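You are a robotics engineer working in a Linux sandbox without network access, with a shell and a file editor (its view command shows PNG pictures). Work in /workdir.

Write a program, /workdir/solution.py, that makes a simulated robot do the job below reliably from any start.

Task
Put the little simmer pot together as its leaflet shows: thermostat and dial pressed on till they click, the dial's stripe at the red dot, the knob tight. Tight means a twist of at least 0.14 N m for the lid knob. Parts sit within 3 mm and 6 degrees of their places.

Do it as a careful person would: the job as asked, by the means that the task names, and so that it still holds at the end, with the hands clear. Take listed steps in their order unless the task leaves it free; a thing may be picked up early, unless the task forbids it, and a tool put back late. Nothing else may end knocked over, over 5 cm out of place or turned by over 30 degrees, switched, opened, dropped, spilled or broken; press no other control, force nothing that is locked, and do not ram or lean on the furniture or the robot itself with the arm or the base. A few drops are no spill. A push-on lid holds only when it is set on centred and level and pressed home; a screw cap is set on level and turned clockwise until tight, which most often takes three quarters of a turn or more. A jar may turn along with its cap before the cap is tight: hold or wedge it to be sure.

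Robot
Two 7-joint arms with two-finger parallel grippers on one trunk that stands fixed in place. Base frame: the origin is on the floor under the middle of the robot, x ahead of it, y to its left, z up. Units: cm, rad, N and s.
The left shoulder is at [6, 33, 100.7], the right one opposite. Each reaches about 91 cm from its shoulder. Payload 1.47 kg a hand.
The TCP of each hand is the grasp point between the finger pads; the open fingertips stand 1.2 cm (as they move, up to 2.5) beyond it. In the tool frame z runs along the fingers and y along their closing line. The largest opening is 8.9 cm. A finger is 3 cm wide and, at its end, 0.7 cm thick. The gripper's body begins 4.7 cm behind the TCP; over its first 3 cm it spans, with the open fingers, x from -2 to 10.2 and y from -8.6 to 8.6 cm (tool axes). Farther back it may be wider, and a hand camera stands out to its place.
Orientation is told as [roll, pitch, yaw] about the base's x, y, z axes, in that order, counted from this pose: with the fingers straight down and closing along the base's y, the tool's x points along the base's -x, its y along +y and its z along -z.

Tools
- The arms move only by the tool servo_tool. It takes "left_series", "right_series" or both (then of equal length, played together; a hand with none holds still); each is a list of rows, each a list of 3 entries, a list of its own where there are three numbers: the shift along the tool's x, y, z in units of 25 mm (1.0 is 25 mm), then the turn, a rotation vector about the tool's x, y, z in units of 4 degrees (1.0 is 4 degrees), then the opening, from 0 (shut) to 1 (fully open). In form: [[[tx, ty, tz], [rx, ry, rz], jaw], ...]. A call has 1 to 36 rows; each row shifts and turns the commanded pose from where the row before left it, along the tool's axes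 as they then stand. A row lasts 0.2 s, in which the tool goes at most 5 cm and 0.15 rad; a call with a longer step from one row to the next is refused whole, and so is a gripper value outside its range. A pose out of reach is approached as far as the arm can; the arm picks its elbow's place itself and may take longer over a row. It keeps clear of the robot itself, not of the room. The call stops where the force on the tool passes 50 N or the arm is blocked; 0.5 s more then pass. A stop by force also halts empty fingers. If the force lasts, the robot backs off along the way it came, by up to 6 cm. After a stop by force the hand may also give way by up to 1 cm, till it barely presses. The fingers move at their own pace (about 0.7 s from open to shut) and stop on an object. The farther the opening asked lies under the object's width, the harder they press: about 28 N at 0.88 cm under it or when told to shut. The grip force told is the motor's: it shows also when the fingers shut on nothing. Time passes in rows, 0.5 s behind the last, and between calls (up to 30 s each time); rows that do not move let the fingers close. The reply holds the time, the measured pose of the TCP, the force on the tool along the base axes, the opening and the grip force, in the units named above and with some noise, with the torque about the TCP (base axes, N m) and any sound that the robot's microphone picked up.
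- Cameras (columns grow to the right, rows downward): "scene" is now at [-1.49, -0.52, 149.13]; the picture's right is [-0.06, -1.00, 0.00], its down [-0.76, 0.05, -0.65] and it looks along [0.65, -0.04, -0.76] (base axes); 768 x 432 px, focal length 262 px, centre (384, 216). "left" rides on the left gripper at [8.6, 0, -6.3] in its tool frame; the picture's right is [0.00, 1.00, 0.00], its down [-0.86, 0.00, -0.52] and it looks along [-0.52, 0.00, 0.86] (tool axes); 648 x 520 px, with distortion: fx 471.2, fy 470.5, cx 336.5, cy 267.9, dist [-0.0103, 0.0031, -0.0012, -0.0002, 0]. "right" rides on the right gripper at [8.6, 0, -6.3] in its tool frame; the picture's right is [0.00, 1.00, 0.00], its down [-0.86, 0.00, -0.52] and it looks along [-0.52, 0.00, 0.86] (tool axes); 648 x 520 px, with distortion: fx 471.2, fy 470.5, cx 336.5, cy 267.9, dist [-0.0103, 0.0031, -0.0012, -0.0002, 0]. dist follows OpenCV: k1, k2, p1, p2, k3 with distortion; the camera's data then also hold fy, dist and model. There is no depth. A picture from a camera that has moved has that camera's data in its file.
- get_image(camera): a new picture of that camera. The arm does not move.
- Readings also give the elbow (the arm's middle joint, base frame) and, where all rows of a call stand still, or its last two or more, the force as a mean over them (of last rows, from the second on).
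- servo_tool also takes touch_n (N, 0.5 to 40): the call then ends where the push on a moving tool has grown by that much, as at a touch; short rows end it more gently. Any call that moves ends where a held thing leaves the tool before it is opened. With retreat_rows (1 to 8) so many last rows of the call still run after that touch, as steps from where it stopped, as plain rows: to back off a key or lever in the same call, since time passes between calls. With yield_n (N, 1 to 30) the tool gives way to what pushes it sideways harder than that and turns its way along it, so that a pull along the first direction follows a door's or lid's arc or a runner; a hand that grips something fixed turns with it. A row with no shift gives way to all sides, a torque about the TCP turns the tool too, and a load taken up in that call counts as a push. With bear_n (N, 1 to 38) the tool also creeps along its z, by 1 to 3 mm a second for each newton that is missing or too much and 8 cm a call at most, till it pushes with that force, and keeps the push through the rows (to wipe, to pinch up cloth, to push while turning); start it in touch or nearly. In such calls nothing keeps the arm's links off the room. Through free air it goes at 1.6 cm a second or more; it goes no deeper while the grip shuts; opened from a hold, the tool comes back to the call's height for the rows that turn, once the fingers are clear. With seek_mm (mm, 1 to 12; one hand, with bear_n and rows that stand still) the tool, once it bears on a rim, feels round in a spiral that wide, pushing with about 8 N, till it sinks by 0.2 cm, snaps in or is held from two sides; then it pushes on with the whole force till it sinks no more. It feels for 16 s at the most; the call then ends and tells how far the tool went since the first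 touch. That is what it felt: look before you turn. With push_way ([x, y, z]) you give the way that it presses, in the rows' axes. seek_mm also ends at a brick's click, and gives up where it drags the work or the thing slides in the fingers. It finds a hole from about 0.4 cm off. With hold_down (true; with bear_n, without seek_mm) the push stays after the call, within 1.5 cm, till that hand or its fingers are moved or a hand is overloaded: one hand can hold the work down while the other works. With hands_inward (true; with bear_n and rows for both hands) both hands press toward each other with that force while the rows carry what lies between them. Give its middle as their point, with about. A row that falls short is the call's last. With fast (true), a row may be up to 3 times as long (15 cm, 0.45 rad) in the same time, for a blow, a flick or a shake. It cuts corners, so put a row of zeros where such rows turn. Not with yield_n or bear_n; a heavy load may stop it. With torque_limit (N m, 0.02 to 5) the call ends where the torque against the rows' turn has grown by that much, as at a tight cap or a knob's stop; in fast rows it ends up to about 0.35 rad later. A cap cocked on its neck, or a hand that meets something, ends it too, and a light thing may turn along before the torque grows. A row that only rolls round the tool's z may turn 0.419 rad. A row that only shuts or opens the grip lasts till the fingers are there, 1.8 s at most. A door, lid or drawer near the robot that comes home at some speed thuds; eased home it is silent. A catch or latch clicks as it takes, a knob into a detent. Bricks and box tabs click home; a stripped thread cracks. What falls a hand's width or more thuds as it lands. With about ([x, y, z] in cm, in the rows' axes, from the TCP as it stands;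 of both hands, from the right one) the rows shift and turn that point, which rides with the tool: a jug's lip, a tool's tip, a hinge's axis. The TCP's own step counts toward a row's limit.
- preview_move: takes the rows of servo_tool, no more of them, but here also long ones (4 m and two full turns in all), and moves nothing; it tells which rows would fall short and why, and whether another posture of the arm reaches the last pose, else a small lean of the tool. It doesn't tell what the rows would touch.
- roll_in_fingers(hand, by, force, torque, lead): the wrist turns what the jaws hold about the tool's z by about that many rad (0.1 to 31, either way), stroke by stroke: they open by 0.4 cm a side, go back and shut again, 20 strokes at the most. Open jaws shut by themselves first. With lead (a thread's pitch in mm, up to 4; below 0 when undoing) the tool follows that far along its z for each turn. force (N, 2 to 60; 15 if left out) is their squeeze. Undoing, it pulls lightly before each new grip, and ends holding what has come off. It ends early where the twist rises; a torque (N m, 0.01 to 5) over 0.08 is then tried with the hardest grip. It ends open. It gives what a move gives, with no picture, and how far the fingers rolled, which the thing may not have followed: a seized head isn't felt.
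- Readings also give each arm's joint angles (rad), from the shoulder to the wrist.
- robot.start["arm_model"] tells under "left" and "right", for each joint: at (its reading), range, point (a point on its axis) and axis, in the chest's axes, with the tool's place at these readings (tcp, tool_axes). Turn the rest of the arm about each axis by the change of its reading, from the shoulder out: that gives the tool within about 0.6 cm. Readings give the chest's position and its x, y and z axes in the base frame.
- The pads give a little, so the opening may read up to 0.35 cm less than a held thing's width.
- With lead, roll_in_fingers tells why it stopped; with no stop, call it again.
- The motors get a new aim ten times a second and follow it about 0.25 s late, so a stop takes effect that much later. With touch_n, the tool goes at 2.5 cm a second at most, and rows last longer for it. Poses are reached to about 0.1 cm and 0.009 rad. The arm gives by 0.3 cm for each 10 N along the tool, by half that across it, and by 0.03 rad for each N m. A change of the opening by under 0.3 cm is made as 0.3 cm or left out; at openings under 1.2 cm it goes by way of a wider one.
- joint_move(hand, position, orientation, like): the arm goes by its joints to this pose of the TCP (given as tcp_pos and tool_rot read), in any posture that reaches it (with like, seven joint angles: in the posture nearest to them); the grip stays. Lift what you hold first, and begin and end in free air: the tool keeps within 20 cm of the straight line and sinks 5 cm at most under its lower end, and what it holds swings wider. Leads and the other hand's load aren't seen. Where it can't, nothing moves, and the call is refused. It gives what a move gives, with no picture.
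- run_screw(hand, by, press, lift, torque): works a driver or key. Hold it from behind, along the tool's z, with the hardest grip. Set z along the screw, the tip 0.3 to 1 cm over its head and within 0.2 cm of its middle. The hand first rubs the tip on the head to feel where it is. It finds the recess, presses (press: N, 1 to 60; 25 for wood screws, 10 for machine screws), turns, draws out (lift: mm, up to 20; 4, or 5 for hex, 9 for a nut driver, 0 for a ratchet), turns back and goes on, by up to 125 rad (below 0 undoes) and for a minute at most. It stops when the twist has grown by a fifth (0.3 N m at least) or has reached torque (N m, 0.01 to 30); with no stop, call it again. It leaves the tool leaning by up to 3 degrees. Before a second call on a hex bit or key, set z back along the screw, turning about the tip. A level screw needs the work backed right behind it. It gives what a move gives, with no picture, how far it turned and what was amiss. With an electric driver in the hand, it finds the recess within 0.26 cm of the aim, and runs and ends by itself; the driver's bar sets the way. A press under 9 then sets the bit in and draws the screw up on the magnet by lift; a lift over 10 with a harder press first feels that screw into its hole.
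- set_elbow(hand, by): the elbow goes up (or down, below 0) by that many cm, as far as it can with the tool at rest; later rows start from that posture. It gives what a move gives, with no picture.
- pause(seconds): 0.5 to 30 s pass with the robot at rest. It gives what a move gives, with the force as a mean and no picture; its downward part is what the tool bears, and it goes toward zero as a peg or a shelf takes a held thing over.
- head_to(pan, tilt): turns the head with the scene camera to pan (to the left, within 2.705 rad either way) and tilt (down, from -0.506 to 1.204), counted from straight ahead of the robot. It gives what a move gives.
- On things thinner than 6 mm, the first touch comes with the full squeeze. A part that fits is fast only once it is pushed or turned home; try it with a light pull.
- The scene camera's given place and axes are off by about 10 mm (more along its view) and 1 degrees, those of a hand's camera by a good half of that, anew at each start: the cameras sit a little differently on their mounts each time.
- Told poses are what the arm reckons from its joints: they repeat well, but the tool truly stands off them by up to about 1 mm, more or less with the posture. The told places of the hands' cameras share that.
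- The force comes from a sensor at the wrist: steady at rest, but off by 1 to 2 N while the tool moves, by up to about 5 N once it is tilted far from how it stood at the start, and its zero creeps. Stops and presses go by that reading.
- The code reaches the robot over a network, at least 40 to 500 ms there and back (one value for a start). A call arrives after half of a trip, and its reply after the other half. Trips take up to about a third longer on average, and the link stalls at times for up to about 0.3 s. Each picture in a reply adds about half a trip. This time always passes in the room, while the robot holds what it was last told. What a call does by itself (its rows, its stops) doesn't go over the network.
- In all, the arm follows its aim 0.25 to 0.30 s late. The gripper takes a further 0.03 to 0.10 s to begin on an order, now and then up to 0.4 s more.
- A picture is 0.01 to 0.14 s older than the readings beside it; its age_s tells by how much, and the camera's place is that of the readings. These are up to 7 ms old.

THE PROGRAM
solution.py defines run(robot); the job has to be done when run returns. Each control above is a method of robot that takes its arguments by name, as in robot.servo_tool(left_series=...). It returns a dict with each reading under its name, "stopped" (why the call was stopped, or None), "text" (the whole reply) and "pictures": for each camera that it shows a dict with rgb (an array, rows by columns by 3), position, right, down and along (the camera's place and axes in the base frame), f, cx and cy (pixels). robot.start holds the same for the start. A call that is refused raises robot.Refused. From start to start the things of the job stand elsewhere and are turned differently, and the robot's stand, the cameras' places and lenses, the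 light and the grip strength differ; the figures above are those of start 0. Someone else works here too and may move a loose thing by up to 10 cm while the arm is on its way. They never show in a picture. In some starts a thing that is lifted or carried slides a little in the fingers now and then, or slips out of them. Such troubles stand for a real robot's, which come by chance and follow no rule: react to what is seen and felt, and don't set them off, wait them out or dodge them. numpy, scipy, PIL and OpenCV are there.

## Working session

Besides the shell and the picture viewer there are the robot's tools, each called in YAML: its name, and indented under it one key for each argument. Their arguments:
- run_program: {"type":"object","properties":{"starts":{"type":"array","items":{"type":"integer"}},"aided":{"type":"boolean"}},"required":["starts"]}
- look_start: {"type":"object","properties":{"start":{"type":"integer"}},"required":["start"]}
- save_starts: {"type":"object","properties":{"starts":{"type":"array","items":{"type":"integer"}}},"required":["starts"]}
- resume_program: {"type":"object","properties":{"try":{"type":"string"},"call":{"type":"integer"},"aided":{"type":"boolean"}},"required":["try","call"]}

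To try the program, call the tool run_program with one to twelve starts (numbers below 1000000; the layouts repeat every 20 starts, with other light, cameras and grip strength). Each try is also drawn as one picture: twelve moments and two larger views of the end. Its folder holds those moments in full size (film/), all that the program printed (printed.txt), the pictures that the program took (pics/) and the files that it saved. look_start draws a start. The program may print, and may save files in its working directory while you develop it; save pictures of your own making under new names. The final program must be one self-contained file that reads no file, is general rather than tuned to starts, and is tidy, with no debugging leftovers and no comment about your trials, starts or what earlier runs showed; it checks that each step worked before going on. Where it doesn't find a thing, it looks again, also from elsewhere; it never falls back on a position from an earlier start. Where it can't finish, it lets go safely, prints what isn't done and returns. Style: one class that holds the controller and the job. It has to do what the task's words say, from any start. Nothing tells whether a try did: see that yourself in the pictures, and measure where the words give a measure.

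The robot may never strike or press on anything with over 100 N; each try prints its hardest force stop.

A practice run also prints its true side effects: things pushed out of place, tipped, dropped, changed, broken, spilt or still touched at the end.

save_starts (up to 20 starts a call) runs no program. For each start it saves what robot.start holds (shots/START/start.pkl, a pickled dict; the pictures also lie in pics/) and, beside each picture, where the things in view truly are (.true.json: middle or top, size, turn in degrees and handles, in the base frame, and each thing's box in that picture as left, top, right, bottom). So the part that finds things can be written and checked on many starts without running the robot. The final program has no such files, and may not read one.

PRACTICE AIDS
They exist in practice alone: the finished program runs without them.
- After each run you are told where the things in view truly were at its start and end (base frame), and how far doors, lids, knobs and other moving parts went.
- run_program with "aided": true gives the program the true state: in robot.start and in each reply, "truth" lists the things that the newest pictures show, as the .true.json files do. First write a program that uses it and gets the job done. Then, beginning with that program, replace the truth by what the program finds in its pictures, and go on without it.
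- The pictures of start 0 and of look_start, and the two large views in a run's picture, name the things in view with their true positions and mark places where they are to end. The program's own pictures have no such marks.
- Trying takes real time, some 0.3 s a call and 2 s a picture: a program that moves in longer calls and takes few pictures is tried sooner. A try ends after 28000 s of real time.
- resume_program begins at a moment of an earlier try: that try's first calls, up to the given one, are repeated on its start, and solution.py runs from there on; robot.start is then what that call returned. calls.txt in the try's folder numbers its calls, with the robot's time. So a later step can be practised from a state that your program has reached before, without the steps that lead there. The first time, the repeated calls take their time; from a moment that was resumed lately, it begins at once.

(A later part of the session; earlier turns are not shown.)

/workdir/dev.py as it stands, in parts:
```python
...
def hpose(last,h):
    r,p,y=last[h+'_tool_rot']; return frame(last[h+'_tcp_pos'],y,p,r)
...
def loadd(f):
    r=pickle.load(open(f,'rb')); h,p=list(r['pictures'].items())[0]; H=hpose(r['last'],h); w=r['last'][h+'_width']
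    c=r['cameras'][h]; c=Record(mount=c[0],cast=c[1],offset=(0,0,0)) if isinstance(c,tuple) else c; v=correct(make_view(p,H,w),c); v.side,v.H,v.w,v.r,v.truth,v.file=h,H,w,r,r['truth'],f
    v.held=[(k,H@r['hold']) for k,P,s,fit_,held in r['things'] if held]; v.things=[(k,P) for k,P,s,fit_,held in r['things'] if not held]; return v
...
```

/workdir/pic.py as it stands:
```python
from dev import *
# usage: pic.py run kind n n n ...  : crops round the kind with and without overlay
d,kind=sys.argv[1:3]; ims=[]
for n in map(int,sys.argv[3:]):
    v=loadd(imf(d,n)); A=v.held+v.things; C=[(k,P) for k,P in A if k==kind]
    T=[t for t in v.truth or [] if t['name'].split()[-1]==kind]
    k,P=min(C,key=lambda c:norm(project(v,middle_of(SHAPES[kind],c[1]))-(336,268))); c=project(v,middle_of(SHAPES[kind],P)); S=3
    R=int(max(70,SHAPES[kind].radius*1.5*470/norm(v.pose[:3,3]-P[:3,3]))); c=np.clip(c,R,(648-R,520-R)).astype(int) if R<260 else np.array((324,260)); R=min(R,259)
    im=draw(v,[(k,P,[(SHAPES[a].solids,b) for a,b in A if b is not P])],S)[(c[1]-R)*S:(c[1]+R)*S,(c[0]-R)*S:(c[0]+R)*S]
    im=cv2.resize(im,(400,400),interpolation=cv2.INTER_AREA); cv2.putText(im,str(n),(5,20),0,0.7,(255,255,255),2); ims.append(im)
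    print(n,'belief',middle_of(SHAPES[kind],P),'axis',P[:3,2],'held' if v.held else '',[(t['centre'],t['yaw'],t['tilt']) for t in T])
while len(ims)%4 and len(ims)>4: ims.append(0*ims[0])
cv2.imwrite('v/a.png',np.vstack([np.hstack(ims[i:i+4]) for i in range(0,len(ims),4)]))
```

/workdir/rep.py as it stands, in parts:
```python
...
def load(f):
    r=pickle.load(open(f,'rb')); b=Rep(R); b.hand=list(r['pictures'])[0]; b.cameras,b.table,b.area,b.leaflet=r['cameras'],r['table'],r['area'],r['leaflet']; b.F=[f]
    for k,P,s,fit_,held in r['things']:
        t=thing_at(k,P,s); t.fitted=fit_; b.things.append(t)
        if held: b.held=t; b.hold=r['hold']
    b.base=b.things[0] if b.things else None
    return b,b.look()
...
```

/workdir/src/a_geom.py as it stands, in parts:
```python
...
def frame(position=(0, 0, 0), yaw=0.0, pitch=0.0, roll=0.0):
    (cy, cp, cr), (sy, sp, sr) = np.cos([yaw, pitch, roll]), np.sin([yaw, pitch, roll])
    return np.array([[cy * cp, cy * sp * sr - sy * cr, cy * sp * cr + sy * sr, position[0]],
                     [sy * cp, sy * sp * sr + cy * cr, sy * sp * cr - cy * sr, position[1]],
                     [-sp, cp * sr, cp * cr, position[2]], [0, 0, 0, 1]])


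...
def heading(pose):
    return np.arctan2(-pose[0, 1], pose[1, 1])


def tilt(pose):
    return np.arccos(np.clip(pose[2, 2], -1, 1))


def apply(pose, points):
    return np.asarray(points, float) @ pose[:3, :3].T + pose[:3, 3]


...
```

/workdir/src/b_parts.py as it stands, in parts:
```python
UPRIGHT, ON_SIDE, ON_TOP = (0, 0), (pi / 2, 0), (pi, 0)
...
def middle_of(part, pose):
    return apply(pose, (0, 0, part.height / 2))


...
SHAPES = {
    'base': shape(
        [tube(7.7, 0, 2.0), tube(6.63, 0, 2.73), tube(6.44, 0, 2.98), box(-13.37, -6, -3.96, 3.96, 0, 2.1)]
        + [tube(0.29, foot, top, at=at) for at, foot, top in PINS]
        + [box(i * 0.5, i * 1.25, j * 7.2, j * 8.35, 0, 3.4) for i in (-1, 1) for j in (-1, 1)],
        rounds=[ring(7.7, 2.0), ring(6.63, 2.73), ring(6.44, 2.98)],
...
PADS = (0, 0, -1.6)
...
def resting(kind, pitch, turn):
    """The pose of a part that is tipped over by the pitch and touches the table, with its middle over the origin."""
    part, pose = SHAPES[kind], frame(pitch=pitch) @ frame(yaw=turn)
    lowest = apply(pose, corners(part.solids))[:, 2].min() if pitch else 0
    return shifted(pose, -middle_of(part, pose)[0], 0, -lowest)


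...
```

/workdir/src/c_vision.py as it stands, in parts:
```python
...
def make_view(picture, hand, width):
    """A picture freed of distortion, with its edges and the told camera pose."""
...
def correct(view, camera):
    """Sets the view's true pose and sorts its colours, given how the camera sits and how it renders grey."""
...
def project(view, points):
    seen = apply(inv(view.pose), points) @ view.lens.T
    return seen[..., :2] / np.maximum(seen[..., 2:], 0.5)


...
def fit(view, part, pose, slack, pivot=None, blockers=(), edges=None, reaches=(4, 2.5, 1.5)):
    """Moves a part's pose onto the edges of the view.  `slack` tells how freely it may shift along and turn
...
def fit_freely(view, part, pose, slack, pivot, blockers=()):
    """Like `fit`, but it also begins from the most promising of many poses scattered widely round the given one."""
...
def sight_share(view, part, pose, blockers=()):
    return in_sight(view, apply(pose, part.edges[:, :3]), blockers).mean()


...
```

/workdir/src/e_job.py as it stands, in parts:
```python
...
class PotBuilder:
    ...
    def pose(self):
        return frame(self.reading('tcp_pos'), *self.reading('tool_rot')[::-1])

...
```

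View /workdir/v/b.png

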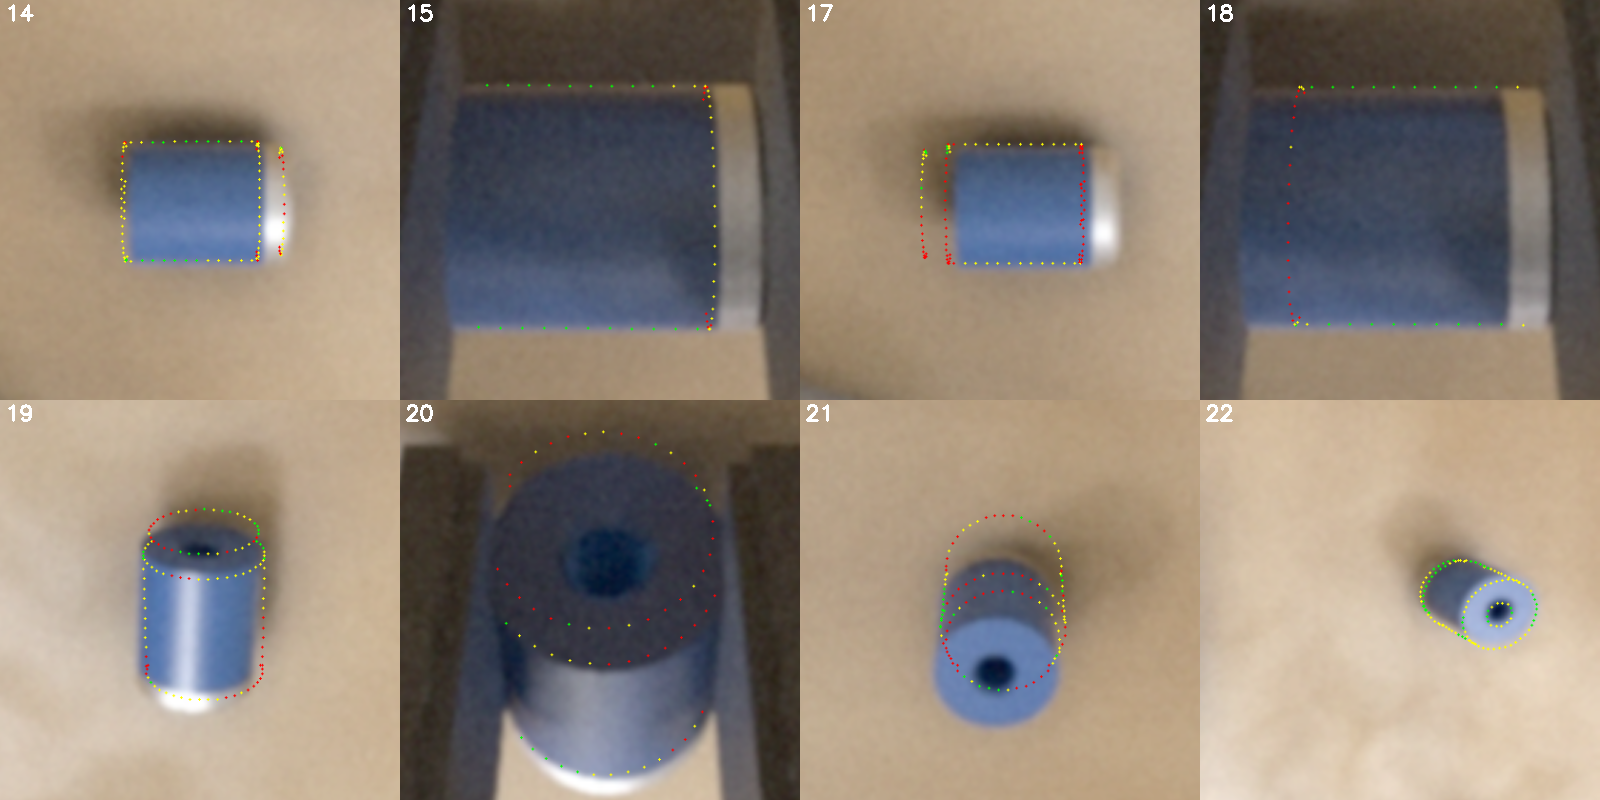

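View /workdir/v/a.png

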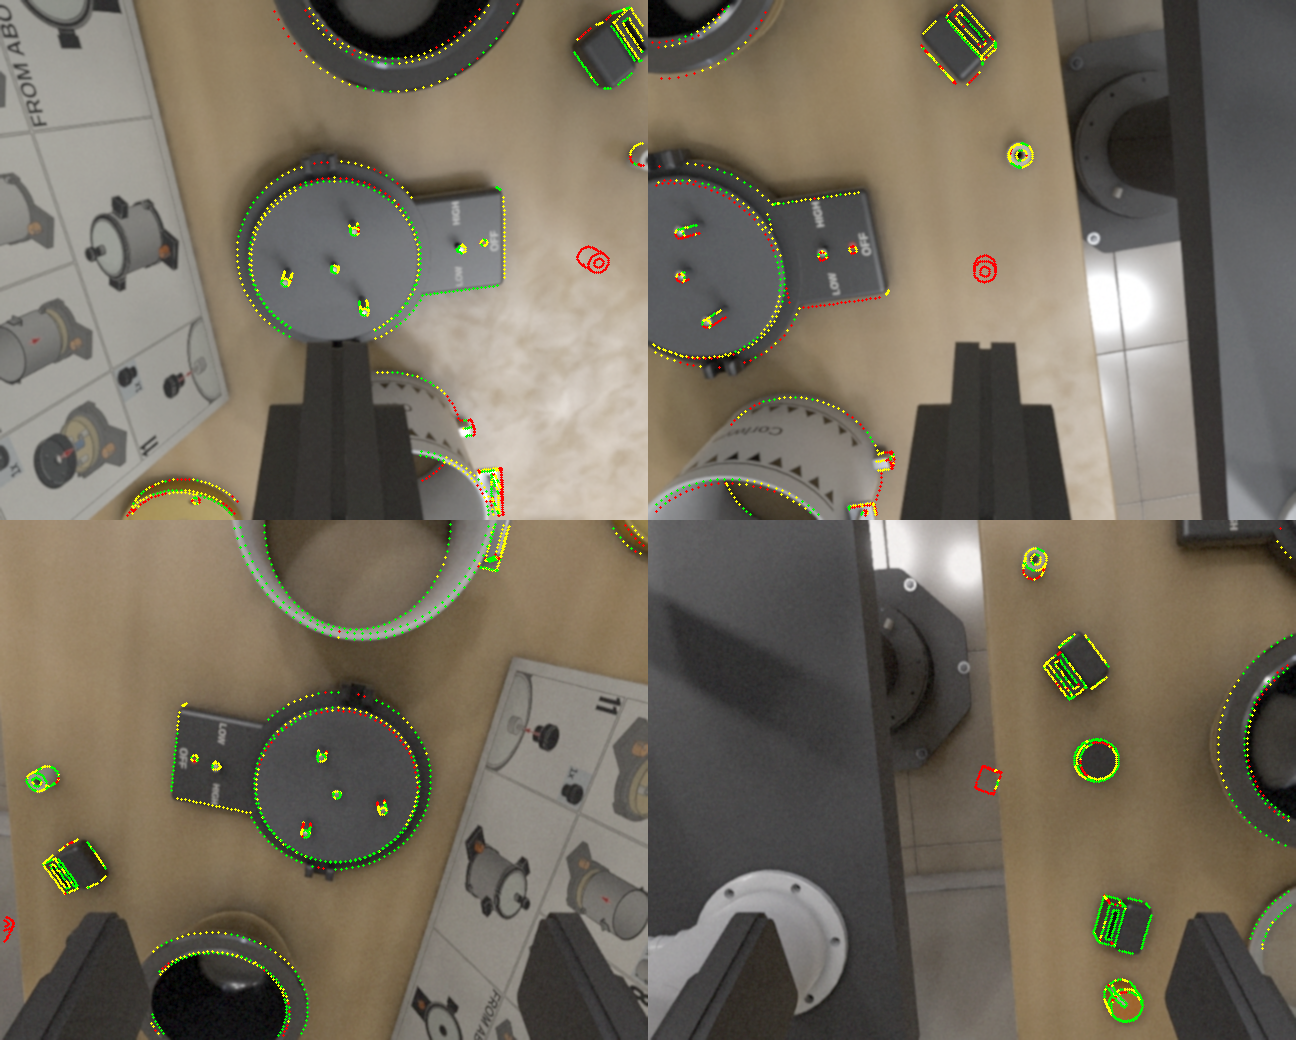

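```bash
cd /workdir
grep -h "area" runs/018_*/printed.txt | cut -c1-120; cat > t18.py <<'E'
# in-hand tilt statistics: current vs differential
from dev import *
out=[]
for d in sys.argv[1:]:
    F=sorted(glob.glob(d+'/im*.pkl')); prev=None
    for f in F[13:]:
        r=pickle.load(open(f,'rb')); held=[(k,P) for k,P,s,fi,h in r['things'] if h]
        if not held: prev=None; continue
        v=loadd(f); k=held[0][0]; part=SHAPES[k]; H=v.H
        T=min([t for t in v.truth if t['name'].split()[-1]==k],key=lambda t:norm(H[:3,3]-t['centre']),default=None)
        if T is None or T['tilt']>45: prev=None; continue
        piv=frame(apply(H,PADS),heading(H))
        if prev is None:
            C,s0=fit_freely(v,part,H@r['hold'],(0.15,0.08,0.02,0,0,0.1),piv); F1,s1=fit(v,part,C,part.play,piv); prev=(inv(H)@C,inv(H)@F1,s0); continue
        C,F1,s0=prev
        A,sa=fit_freely(v,part,H@r['hold'],part.play,piv)
        B,sb=fit_freely(v,part,H@F1,part.play,piv); B=B@inv(F1)@C
        def e(P): return np.degrees(tilt(P)),*(middle_of(part,P)[:2]-T['centre'][:2])
        out.append((d[5:],f[-14:-4],k,T['tilt'],e(A),e(B),e(H@C),sa,sb,s0,np.degrees(tilt(H@F1)),norm((inv(H@C)@B)[:3,3])))
pickle.dump(out,open('/tmp/t18_%d.pkl'%os.getpid(),'wb'))
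E
rm -f /tmp/t18_*; (python3 t18.py runs/016_* runs/017_start46 runs/017_start59 runs/017_start45 & python3 t18.py runs/015_* runs/014_* runs/018_start{41,45,51}; wait); python3 - <<'E'
import pickle,glob,numpy as np
np.set_printoptions(precision=2,suppress=True,linewidth=200)
R=[x for f in glob.glob('/tmp/t18_*.pkl') for x in pickle.load(open(f,'rb'))]
for k in sorted({x[2] for x in R}):
    X=[x for x in R if x[2]==k]; t=np.array([x[3] for x in X])
    print(k,len(X),'truth',t.tolist())
    for n,i in (('cur ',4),('diff',5),('rigid',6)):
        E=np.array([x[i] for x in X]); print('   ',n,'tilt err rms %.2f max %.1f'%(np.sqrt(np.mean((E[:,0]-t)**2)),abs(E[:,0]-t).max()),'xy rms %.3f'%np.sqrt(np.mean(E[:,1:]**2)),np.round(E[:,0],0).astype(int).tolist())
E
```

```text
[28 t53] area [ 41.23 104.48 -48.8   51.2 ] leaflet [84.48 -3.55 74.16  0.    0.   -5.73] missing [] [('right', array([ 
[30 t58] area [ 20.77  84.52 -48.59  50.91] leaflet [64.52 -8.84 73.95  0.    0.    3.44] missing [] [('right', array([ 
[28 t54] area [ 35.76  99.51 -63.88  36.12] leaflet [ 79.51 -10.63  74.06   0.     0.    -9.17] missing [] [('right', ar
[28 t54] area [ 31.13  94.38 -48.99  51.01] leaflet [74.38 -7.24 73.93  0.    0.   -4.58] missing [] [('right', array([-
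[28 t54] area [ 26.18  85.93 -49.08  50.92] leaflet [65.93 -9.33 74.05  0.    0.   -2.29] missing [] [('right', array([ 
[28 t57] area [ 40.96 100.21 -48.5   51.  ] leaflet [ 80.21 -10.25  74.15   0.     0.    -1.15] missing [] [('right', ar
[28 t54] area [ 25.84  88.59 -49.09  50.91] leaflet [68.59  3.16 74.13  0.    0.   -5.73] missing [] [('right', array([-
[28 t56] area [ 31.32  90.57 -48.41  50.59] leaflet [70.57  4.34 74.1   0.    0.   -2.29] missing [] [('right', array([-
[28 t64] area [ 31.09  94.34 -49.11  50.89] leaflet [74.34  4.14 73.99  0.    0.    1.15] missing [] [('right', array([-
[28 t64] area [ 26.04  88.79 -58.88  40.62] leaflet [68.79 -8.13 74.14  0.    0.    4.58] missing [] [('right', array([-
crock 11 truth [4, 6, 3, 3, 3, 3, 4, 3, 4, 4, 6]
    cur  tilt err rms 0.40 max 1.0 xy rms 0.095 [5, 6, 3, 3, 3, 3, 4, 3, 4, 5, 6]
    diff tilt err rms 0.83 max 2.2 xy rms 0.094 [3, 5, 3, 3, 4, 3, 4, 3, 5, 5, 4]
    rigid tilt err rms 3.16 max 4.2 xy rms 0.218 [1, 2, 0, 0, 1, 1, 0, 0, 0, 0, 2]
dial 38 truth [1, 1, 1, 1, 1, 0, 1, 1, 0, 1, 1, 1, 2, 2, 2, 2, 1, 1, 1, 1, 1, 1, 1, 0, 1, 1, 1, 1, 1, 1, 1, 2, 2, 2, 2, 1, 2, 0]
    cur  tilt err rms 0.63 max 1.4 xy rms 0.077 [1, 1, 0, 0, 0, 1, 0, 1, 1, 0, 0, 1, 2, 2, 2, 2, 1, 1, 1, 1, 1, 1, 0, 1, 1, 2, 1, 1, 1, 1, 1, 2, 2, 2, 2, 2, 1, 1]
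    diff tilt err rms 1.03 max 2.0 xy rms 0.072 [2, 0, 1, 1, 1, 0, 1, 1, 2, 1, 0, 2, 3, 3, 2, 2, 1, 2, 3, 2, 2, 2, 1, 2, 2, 3, 3, 2, 2, 3, 2, 1, 2, 2, 2, 3, 2, 2]
    rigid tilt err rms 0.39 max 1.0 xy rms 0.123 [1, 0, 1, 1, 1, 1, 1, 1, 1, 1, 1, 1, 2, 2, 2, 2, 2, 1, 1, 1, 2, 2, 1, 1, 1, 2, 2, 1, 1, 1, 1, 2, 2, 2, 2, 1, 2, 0]
handle 26 truth [0, 2, 0, 0, 1, 1, 1, 1, 1, 1, 2, 1, 1, 0, 1, 0, 1, 1, 1, 0, 1, 1, 2, 2, 4, 2]
    cur  tilt err rms 1.07 max 3.6 xy rms 0.089 [1, 1, 0, 1, 0, 1, 2, 1, 0, 1, 1, 2, 0, 1, 2, 1, 0, 0, 0, 1, 1, 0, 0, 2, 0, 2]
    diff tilt err rms 1.17 max 3.0 xy rms 0.070 [1, 3, 1, 1, 1, 2, 3, 2, 1, 0, 2, 4, 1, 1, 1, 1, 2, 2, 1, 2, 0, 1, 1, 0, 3, 2]
    rigid tilt err rms 0.34 max 0.7 xy rms 0.075 [0, 2, 0, 1, 1, 1, 1, 0, 1, 1, 2, 1, 1, 0, 1, 0, 1, 1, 1, 0, 1, 1, 2, 2, 4, 1]
knob 14 truth [2, 0, 0, 0, 0, 0, 0, 1, 5, 6, 1, 0, 0, 1]
    cur  tilt err rms 1.77 max 5.6 xy rms 0.073 [2, 0, 0, 0, 0, 0, 0, 0, 2, 0, 2, 0, 0, 1]
    diff tilt err rms 1.67 max 4.9 xy rms 0.058 [2, 0, 1, 0, 0, 0, 1, 1, 1, 1, 1, 1, 0, 1]
    rigid tilt err rms 1.92 max 5.3 xy rms 0.107 [2, 0, 1, 0, 1, 0, 0, 1, 0, 1, 1, 0, 0, 1]
lid 11 truth [0, 0, 0, 0, 0, 0, 0, 2, 0, 0, 0]
    cur  tilt err rms 0.32 max 0.5 xy rms 0.050 [0, 1, 0, 0, 0, 0, 0, 2, 0, 0, 0]
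    diff tilt err rms 0.34 max 0.5 xy rms 0.052 [0, 0, 0, 0, 0, 0, 0, 2, 0, 0, 0]
    rigid tilt err rms 0.31 max 0.5 xy rms 0.087 [0, 0, 0, 0, 0, 0, 0, 2, 0, 0, 0]
plate 14 truth [1, 1, 1, 2, 1, 0, 1, 1, 5, 2, 1, 1, 2, 0]
    cur  tilt err rms 0.33 max 0.5 xy rms 0.073 [1, 2, 1, 2, 1, 0, 1, 1, 4, 2, 1, 1, 2, 0]
    diff tilt err rms 0.31 max 0.7 xy rms 0.070 [1, 2, 1, 2, 1, 0, 1, 1, 5, 2, 1, 1, 2, 0]
    rigid tilt err rms 1.71 max 4.9 xy rms 0.071 [0, 0, 0, 0, 0, 0, 0, 0, 0, 2, 4, 0, 0, 0]
shell 14 truth [1, 1, 0, 0, 0, 1, 0, 1, 0, 1, 0, 0, 0, 1]
    cur  tilt err rms 0.44 max 0.7 xy rms 0.062 [0, 0, 0, 0, 0, 0, 0, 0, 1, 1, 0, 0, 0, 1]
    diff tilt err rms 0.51 max 1.2 xy rms 0.057 [0, 1, 0, 0, 0, 0, 1, 1, 0, 1, 0, 0, 0, 1]
    rigid tilt err rms 0.57 max 0.9 xy rms 0.082 [0, 0, 0, 0, 0, 0, 1, 0, 1, 1, 0, 0, 0, 0]
shield 28 truth [0, 1, 1, 0, 1, 0, 1, 0, 0, 1, 1, 0, 1, 0, 1, 0, 1, 1, 1, 0, 0, 0, 1, 0, 1, 8, 0, 1]
    cur  tilt err rms 0.40 max 0.9 xy rms 0.060 [0, 1, 1, 0, 1, 1, 1, 0, 0, 1, 0, 1, 0, 1, 1, 1, 1, 1, 1, 0, 0, 0, 1, 0, 1, 7, 0, 1]
    diff tilt err rms 0.52 max 1.3 xy rms 0.062 [0, 1, 1, 0, 1, 1, 1, 0, 0, 2, 0, 0, 0, 1, 1, 1, 1, 0, 1, 0, 0, 0, 1, 1, 1, 7, 0, 1]
    rigid tilt err rms 1.54 max 7.7 xy rms 0.096 [0, 0, 0, 0, 0, 0, 1, 1, 1, 1, 1, 1, 1, 0, 0, 0, 1, 1, 1, 0, 1, 0, 1, 1, 0, 0, 0, 0]
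spacer 36 truth [0, 0, 0, 1, 0, 1, 0, 0, 0, 0, 1, 0, 1, 0, 1, 0, 0, 0, 0, 0, 0, 0, 0, 1, 1, 0, 0, 0, 0, 0, 2, 0, 0, 0, 0, 0]
    cur  tilt err rms 0.48 max 1.5 xy rms 0.063 [0, 0, 0, 0, 0, 0, 0, 0, 0, 0, 0, 0, 0, 0, 1, 0, 0, 0, 1, 0, 0, 1, 0, 1, 0, 0, 0, 0, 0, 0, 0, 0, 0, 0, 0, 0]
    diff tilt err rms 0.45 max 1.2 xy rms 0.064 [0, 0, 0, 1, 0, 0, 0, 0, 0, 0, 0, 0, 1, 0, 1, 0, 0, 0, 1, 0, 0, 0, 1, 1, 1, 0, 1, 1, 1, 0, 2, 0, 0, 0, 0, 0]
    rigid tilt err rms 0.41 max 1.1 xy rms 0.081 [0, 0, 0, 1, 0, 0, 0, 1, 0, 0, 0, 0, 2, 0, 1, 0, 0, 0, 1, 0, 0, 0, 1, 1, 1, 1, 0, 0, 0, 0, 2, 0, 0, 0, 1, 0]
thermostat 28 truth [1, 0, 1, 1, 1, 0, 0, 1, 0, 0, 0, 0, 0, 1, 0, 1, 0, 1, 0, 1, 1, 0, 1, 5, 5, 5, 1, 1]
    cur  tilt err rms 1.69 max 4.8 xy rms 0.077 [0, 2, 0, 0, 0, 0, 1, 0, 1, 1, 0, 1, 1, 0, 1, 1, 1, 0, 1, 0, 0, 0, 0, 0, 0, 0, 0, 0]
    diff tilt err rms 1.32 max 4.2 xy rms 0.085 [1, 2, 1, 1, 1, 0, 0, 1, 1, 1, 0, 0, 1, 0, 1, 0, 1, 0, 1, 0, 0, 1, 0, 8, 9, 8, 1, 1]
    rigid tilt err rms 0.56 max 0.9 xy rms 0.084 [1, 0, 1, 0, 1, 0, 0, 1, 1, 0, 0, 1, 1, 0, 1, 1, 1, 0, 1, 0, 1, 1, 0, 5, 6, 6, 1, 0]<string>:606: RuntimeWarning: divide by zero encountered in divide
<string>:606: RuntimeWarning: invalid value encountered in divide
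<string>:606: RuntimeWarning: divide by zero encountered in divide
<string>:606: RuntimeWarning: invalid value encountered in divide
```

```bash
cd /workdir && cat > t19.py <<'E'
from dev import *
S=[]
for d in sorted(glob.glob('runs/01[4-8]_*')):
    F=sorted(glob.glob(d+'/im*.pkl'))
    if len(F)<13: continue
    try: cams=[pickle.load(open(f,'rb')) for f in F[12:14]][-1]
    except Exception: continue
    if len(F)<14: continue
    first=None; n=0
    for f in F:
        r=pickle.load(open(f,'rb')); T=[t for t in r['truth'] or [] if 'therm' in t['name']]
        if not T or T[0]['tilt']!=90: continue
        T=T[0]; first=first or T
        if T['centre']!=first['centre'] or T['yaw']!=first['yaw']: break
        h,p=list(r['pictures'].items())[0]; H=hpose(r['last'],h); v=correct(make_view(p,H,r['last'][h+'_width']),cams['cameras'][h])
        P=frame((*T['centre'][:2],cams['table']),np.radians(T['yaw']))@resting('thermostat',*ON_SIDE); part=SHAPES['thermostat']
        bl=[(SHAPES[k].solids,Q) for k,Q,s,fi,he in cams['things'] if k!='thermostat']
        dist=norm(v.pose[:3,3]-P[:3,3])
        if dist<14 or sight_share(v,part,P,bl)<0.85: continue
        c=project(v,middle_of(part,P)).astype(int); 
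        S.append((f,P,dist,cams['cameras'][h],bl))
pickle.dump(S,open('therm.pkl','wb')); print(len(S),sum(s[2]<26 for s in S))
ims=[]
for f,P,dist,cam,bl in [s for s in S if s[2]<26][:24]+[s for s in S if s[2]>=26][::5][:24]:
    r=pickle.load(open(f,'rb')); h,p=list(r['pictures'].items())[0]; v=correct(make_view(p,np.eye(4),8),cam); c=project(v,middle_of(SHAPES['thermostat'],P)); R=int(2.3*470/dist)
    im=cv2.getRectSubPix(v.rgb[...,::-1].copy(),(2*R,2*R),tuple(map(float,c))); ims.append(cv2.resize(im,(150,150)))
while len(ims)%8: ims.append(0*ims[0])
cv2.imwrite('v/a.png',np.vstack([np.hstack(ims[i:i+8]) for i in range(0,len(ims),8)]))
E
python3 t19.py
```

```text
186 23
```

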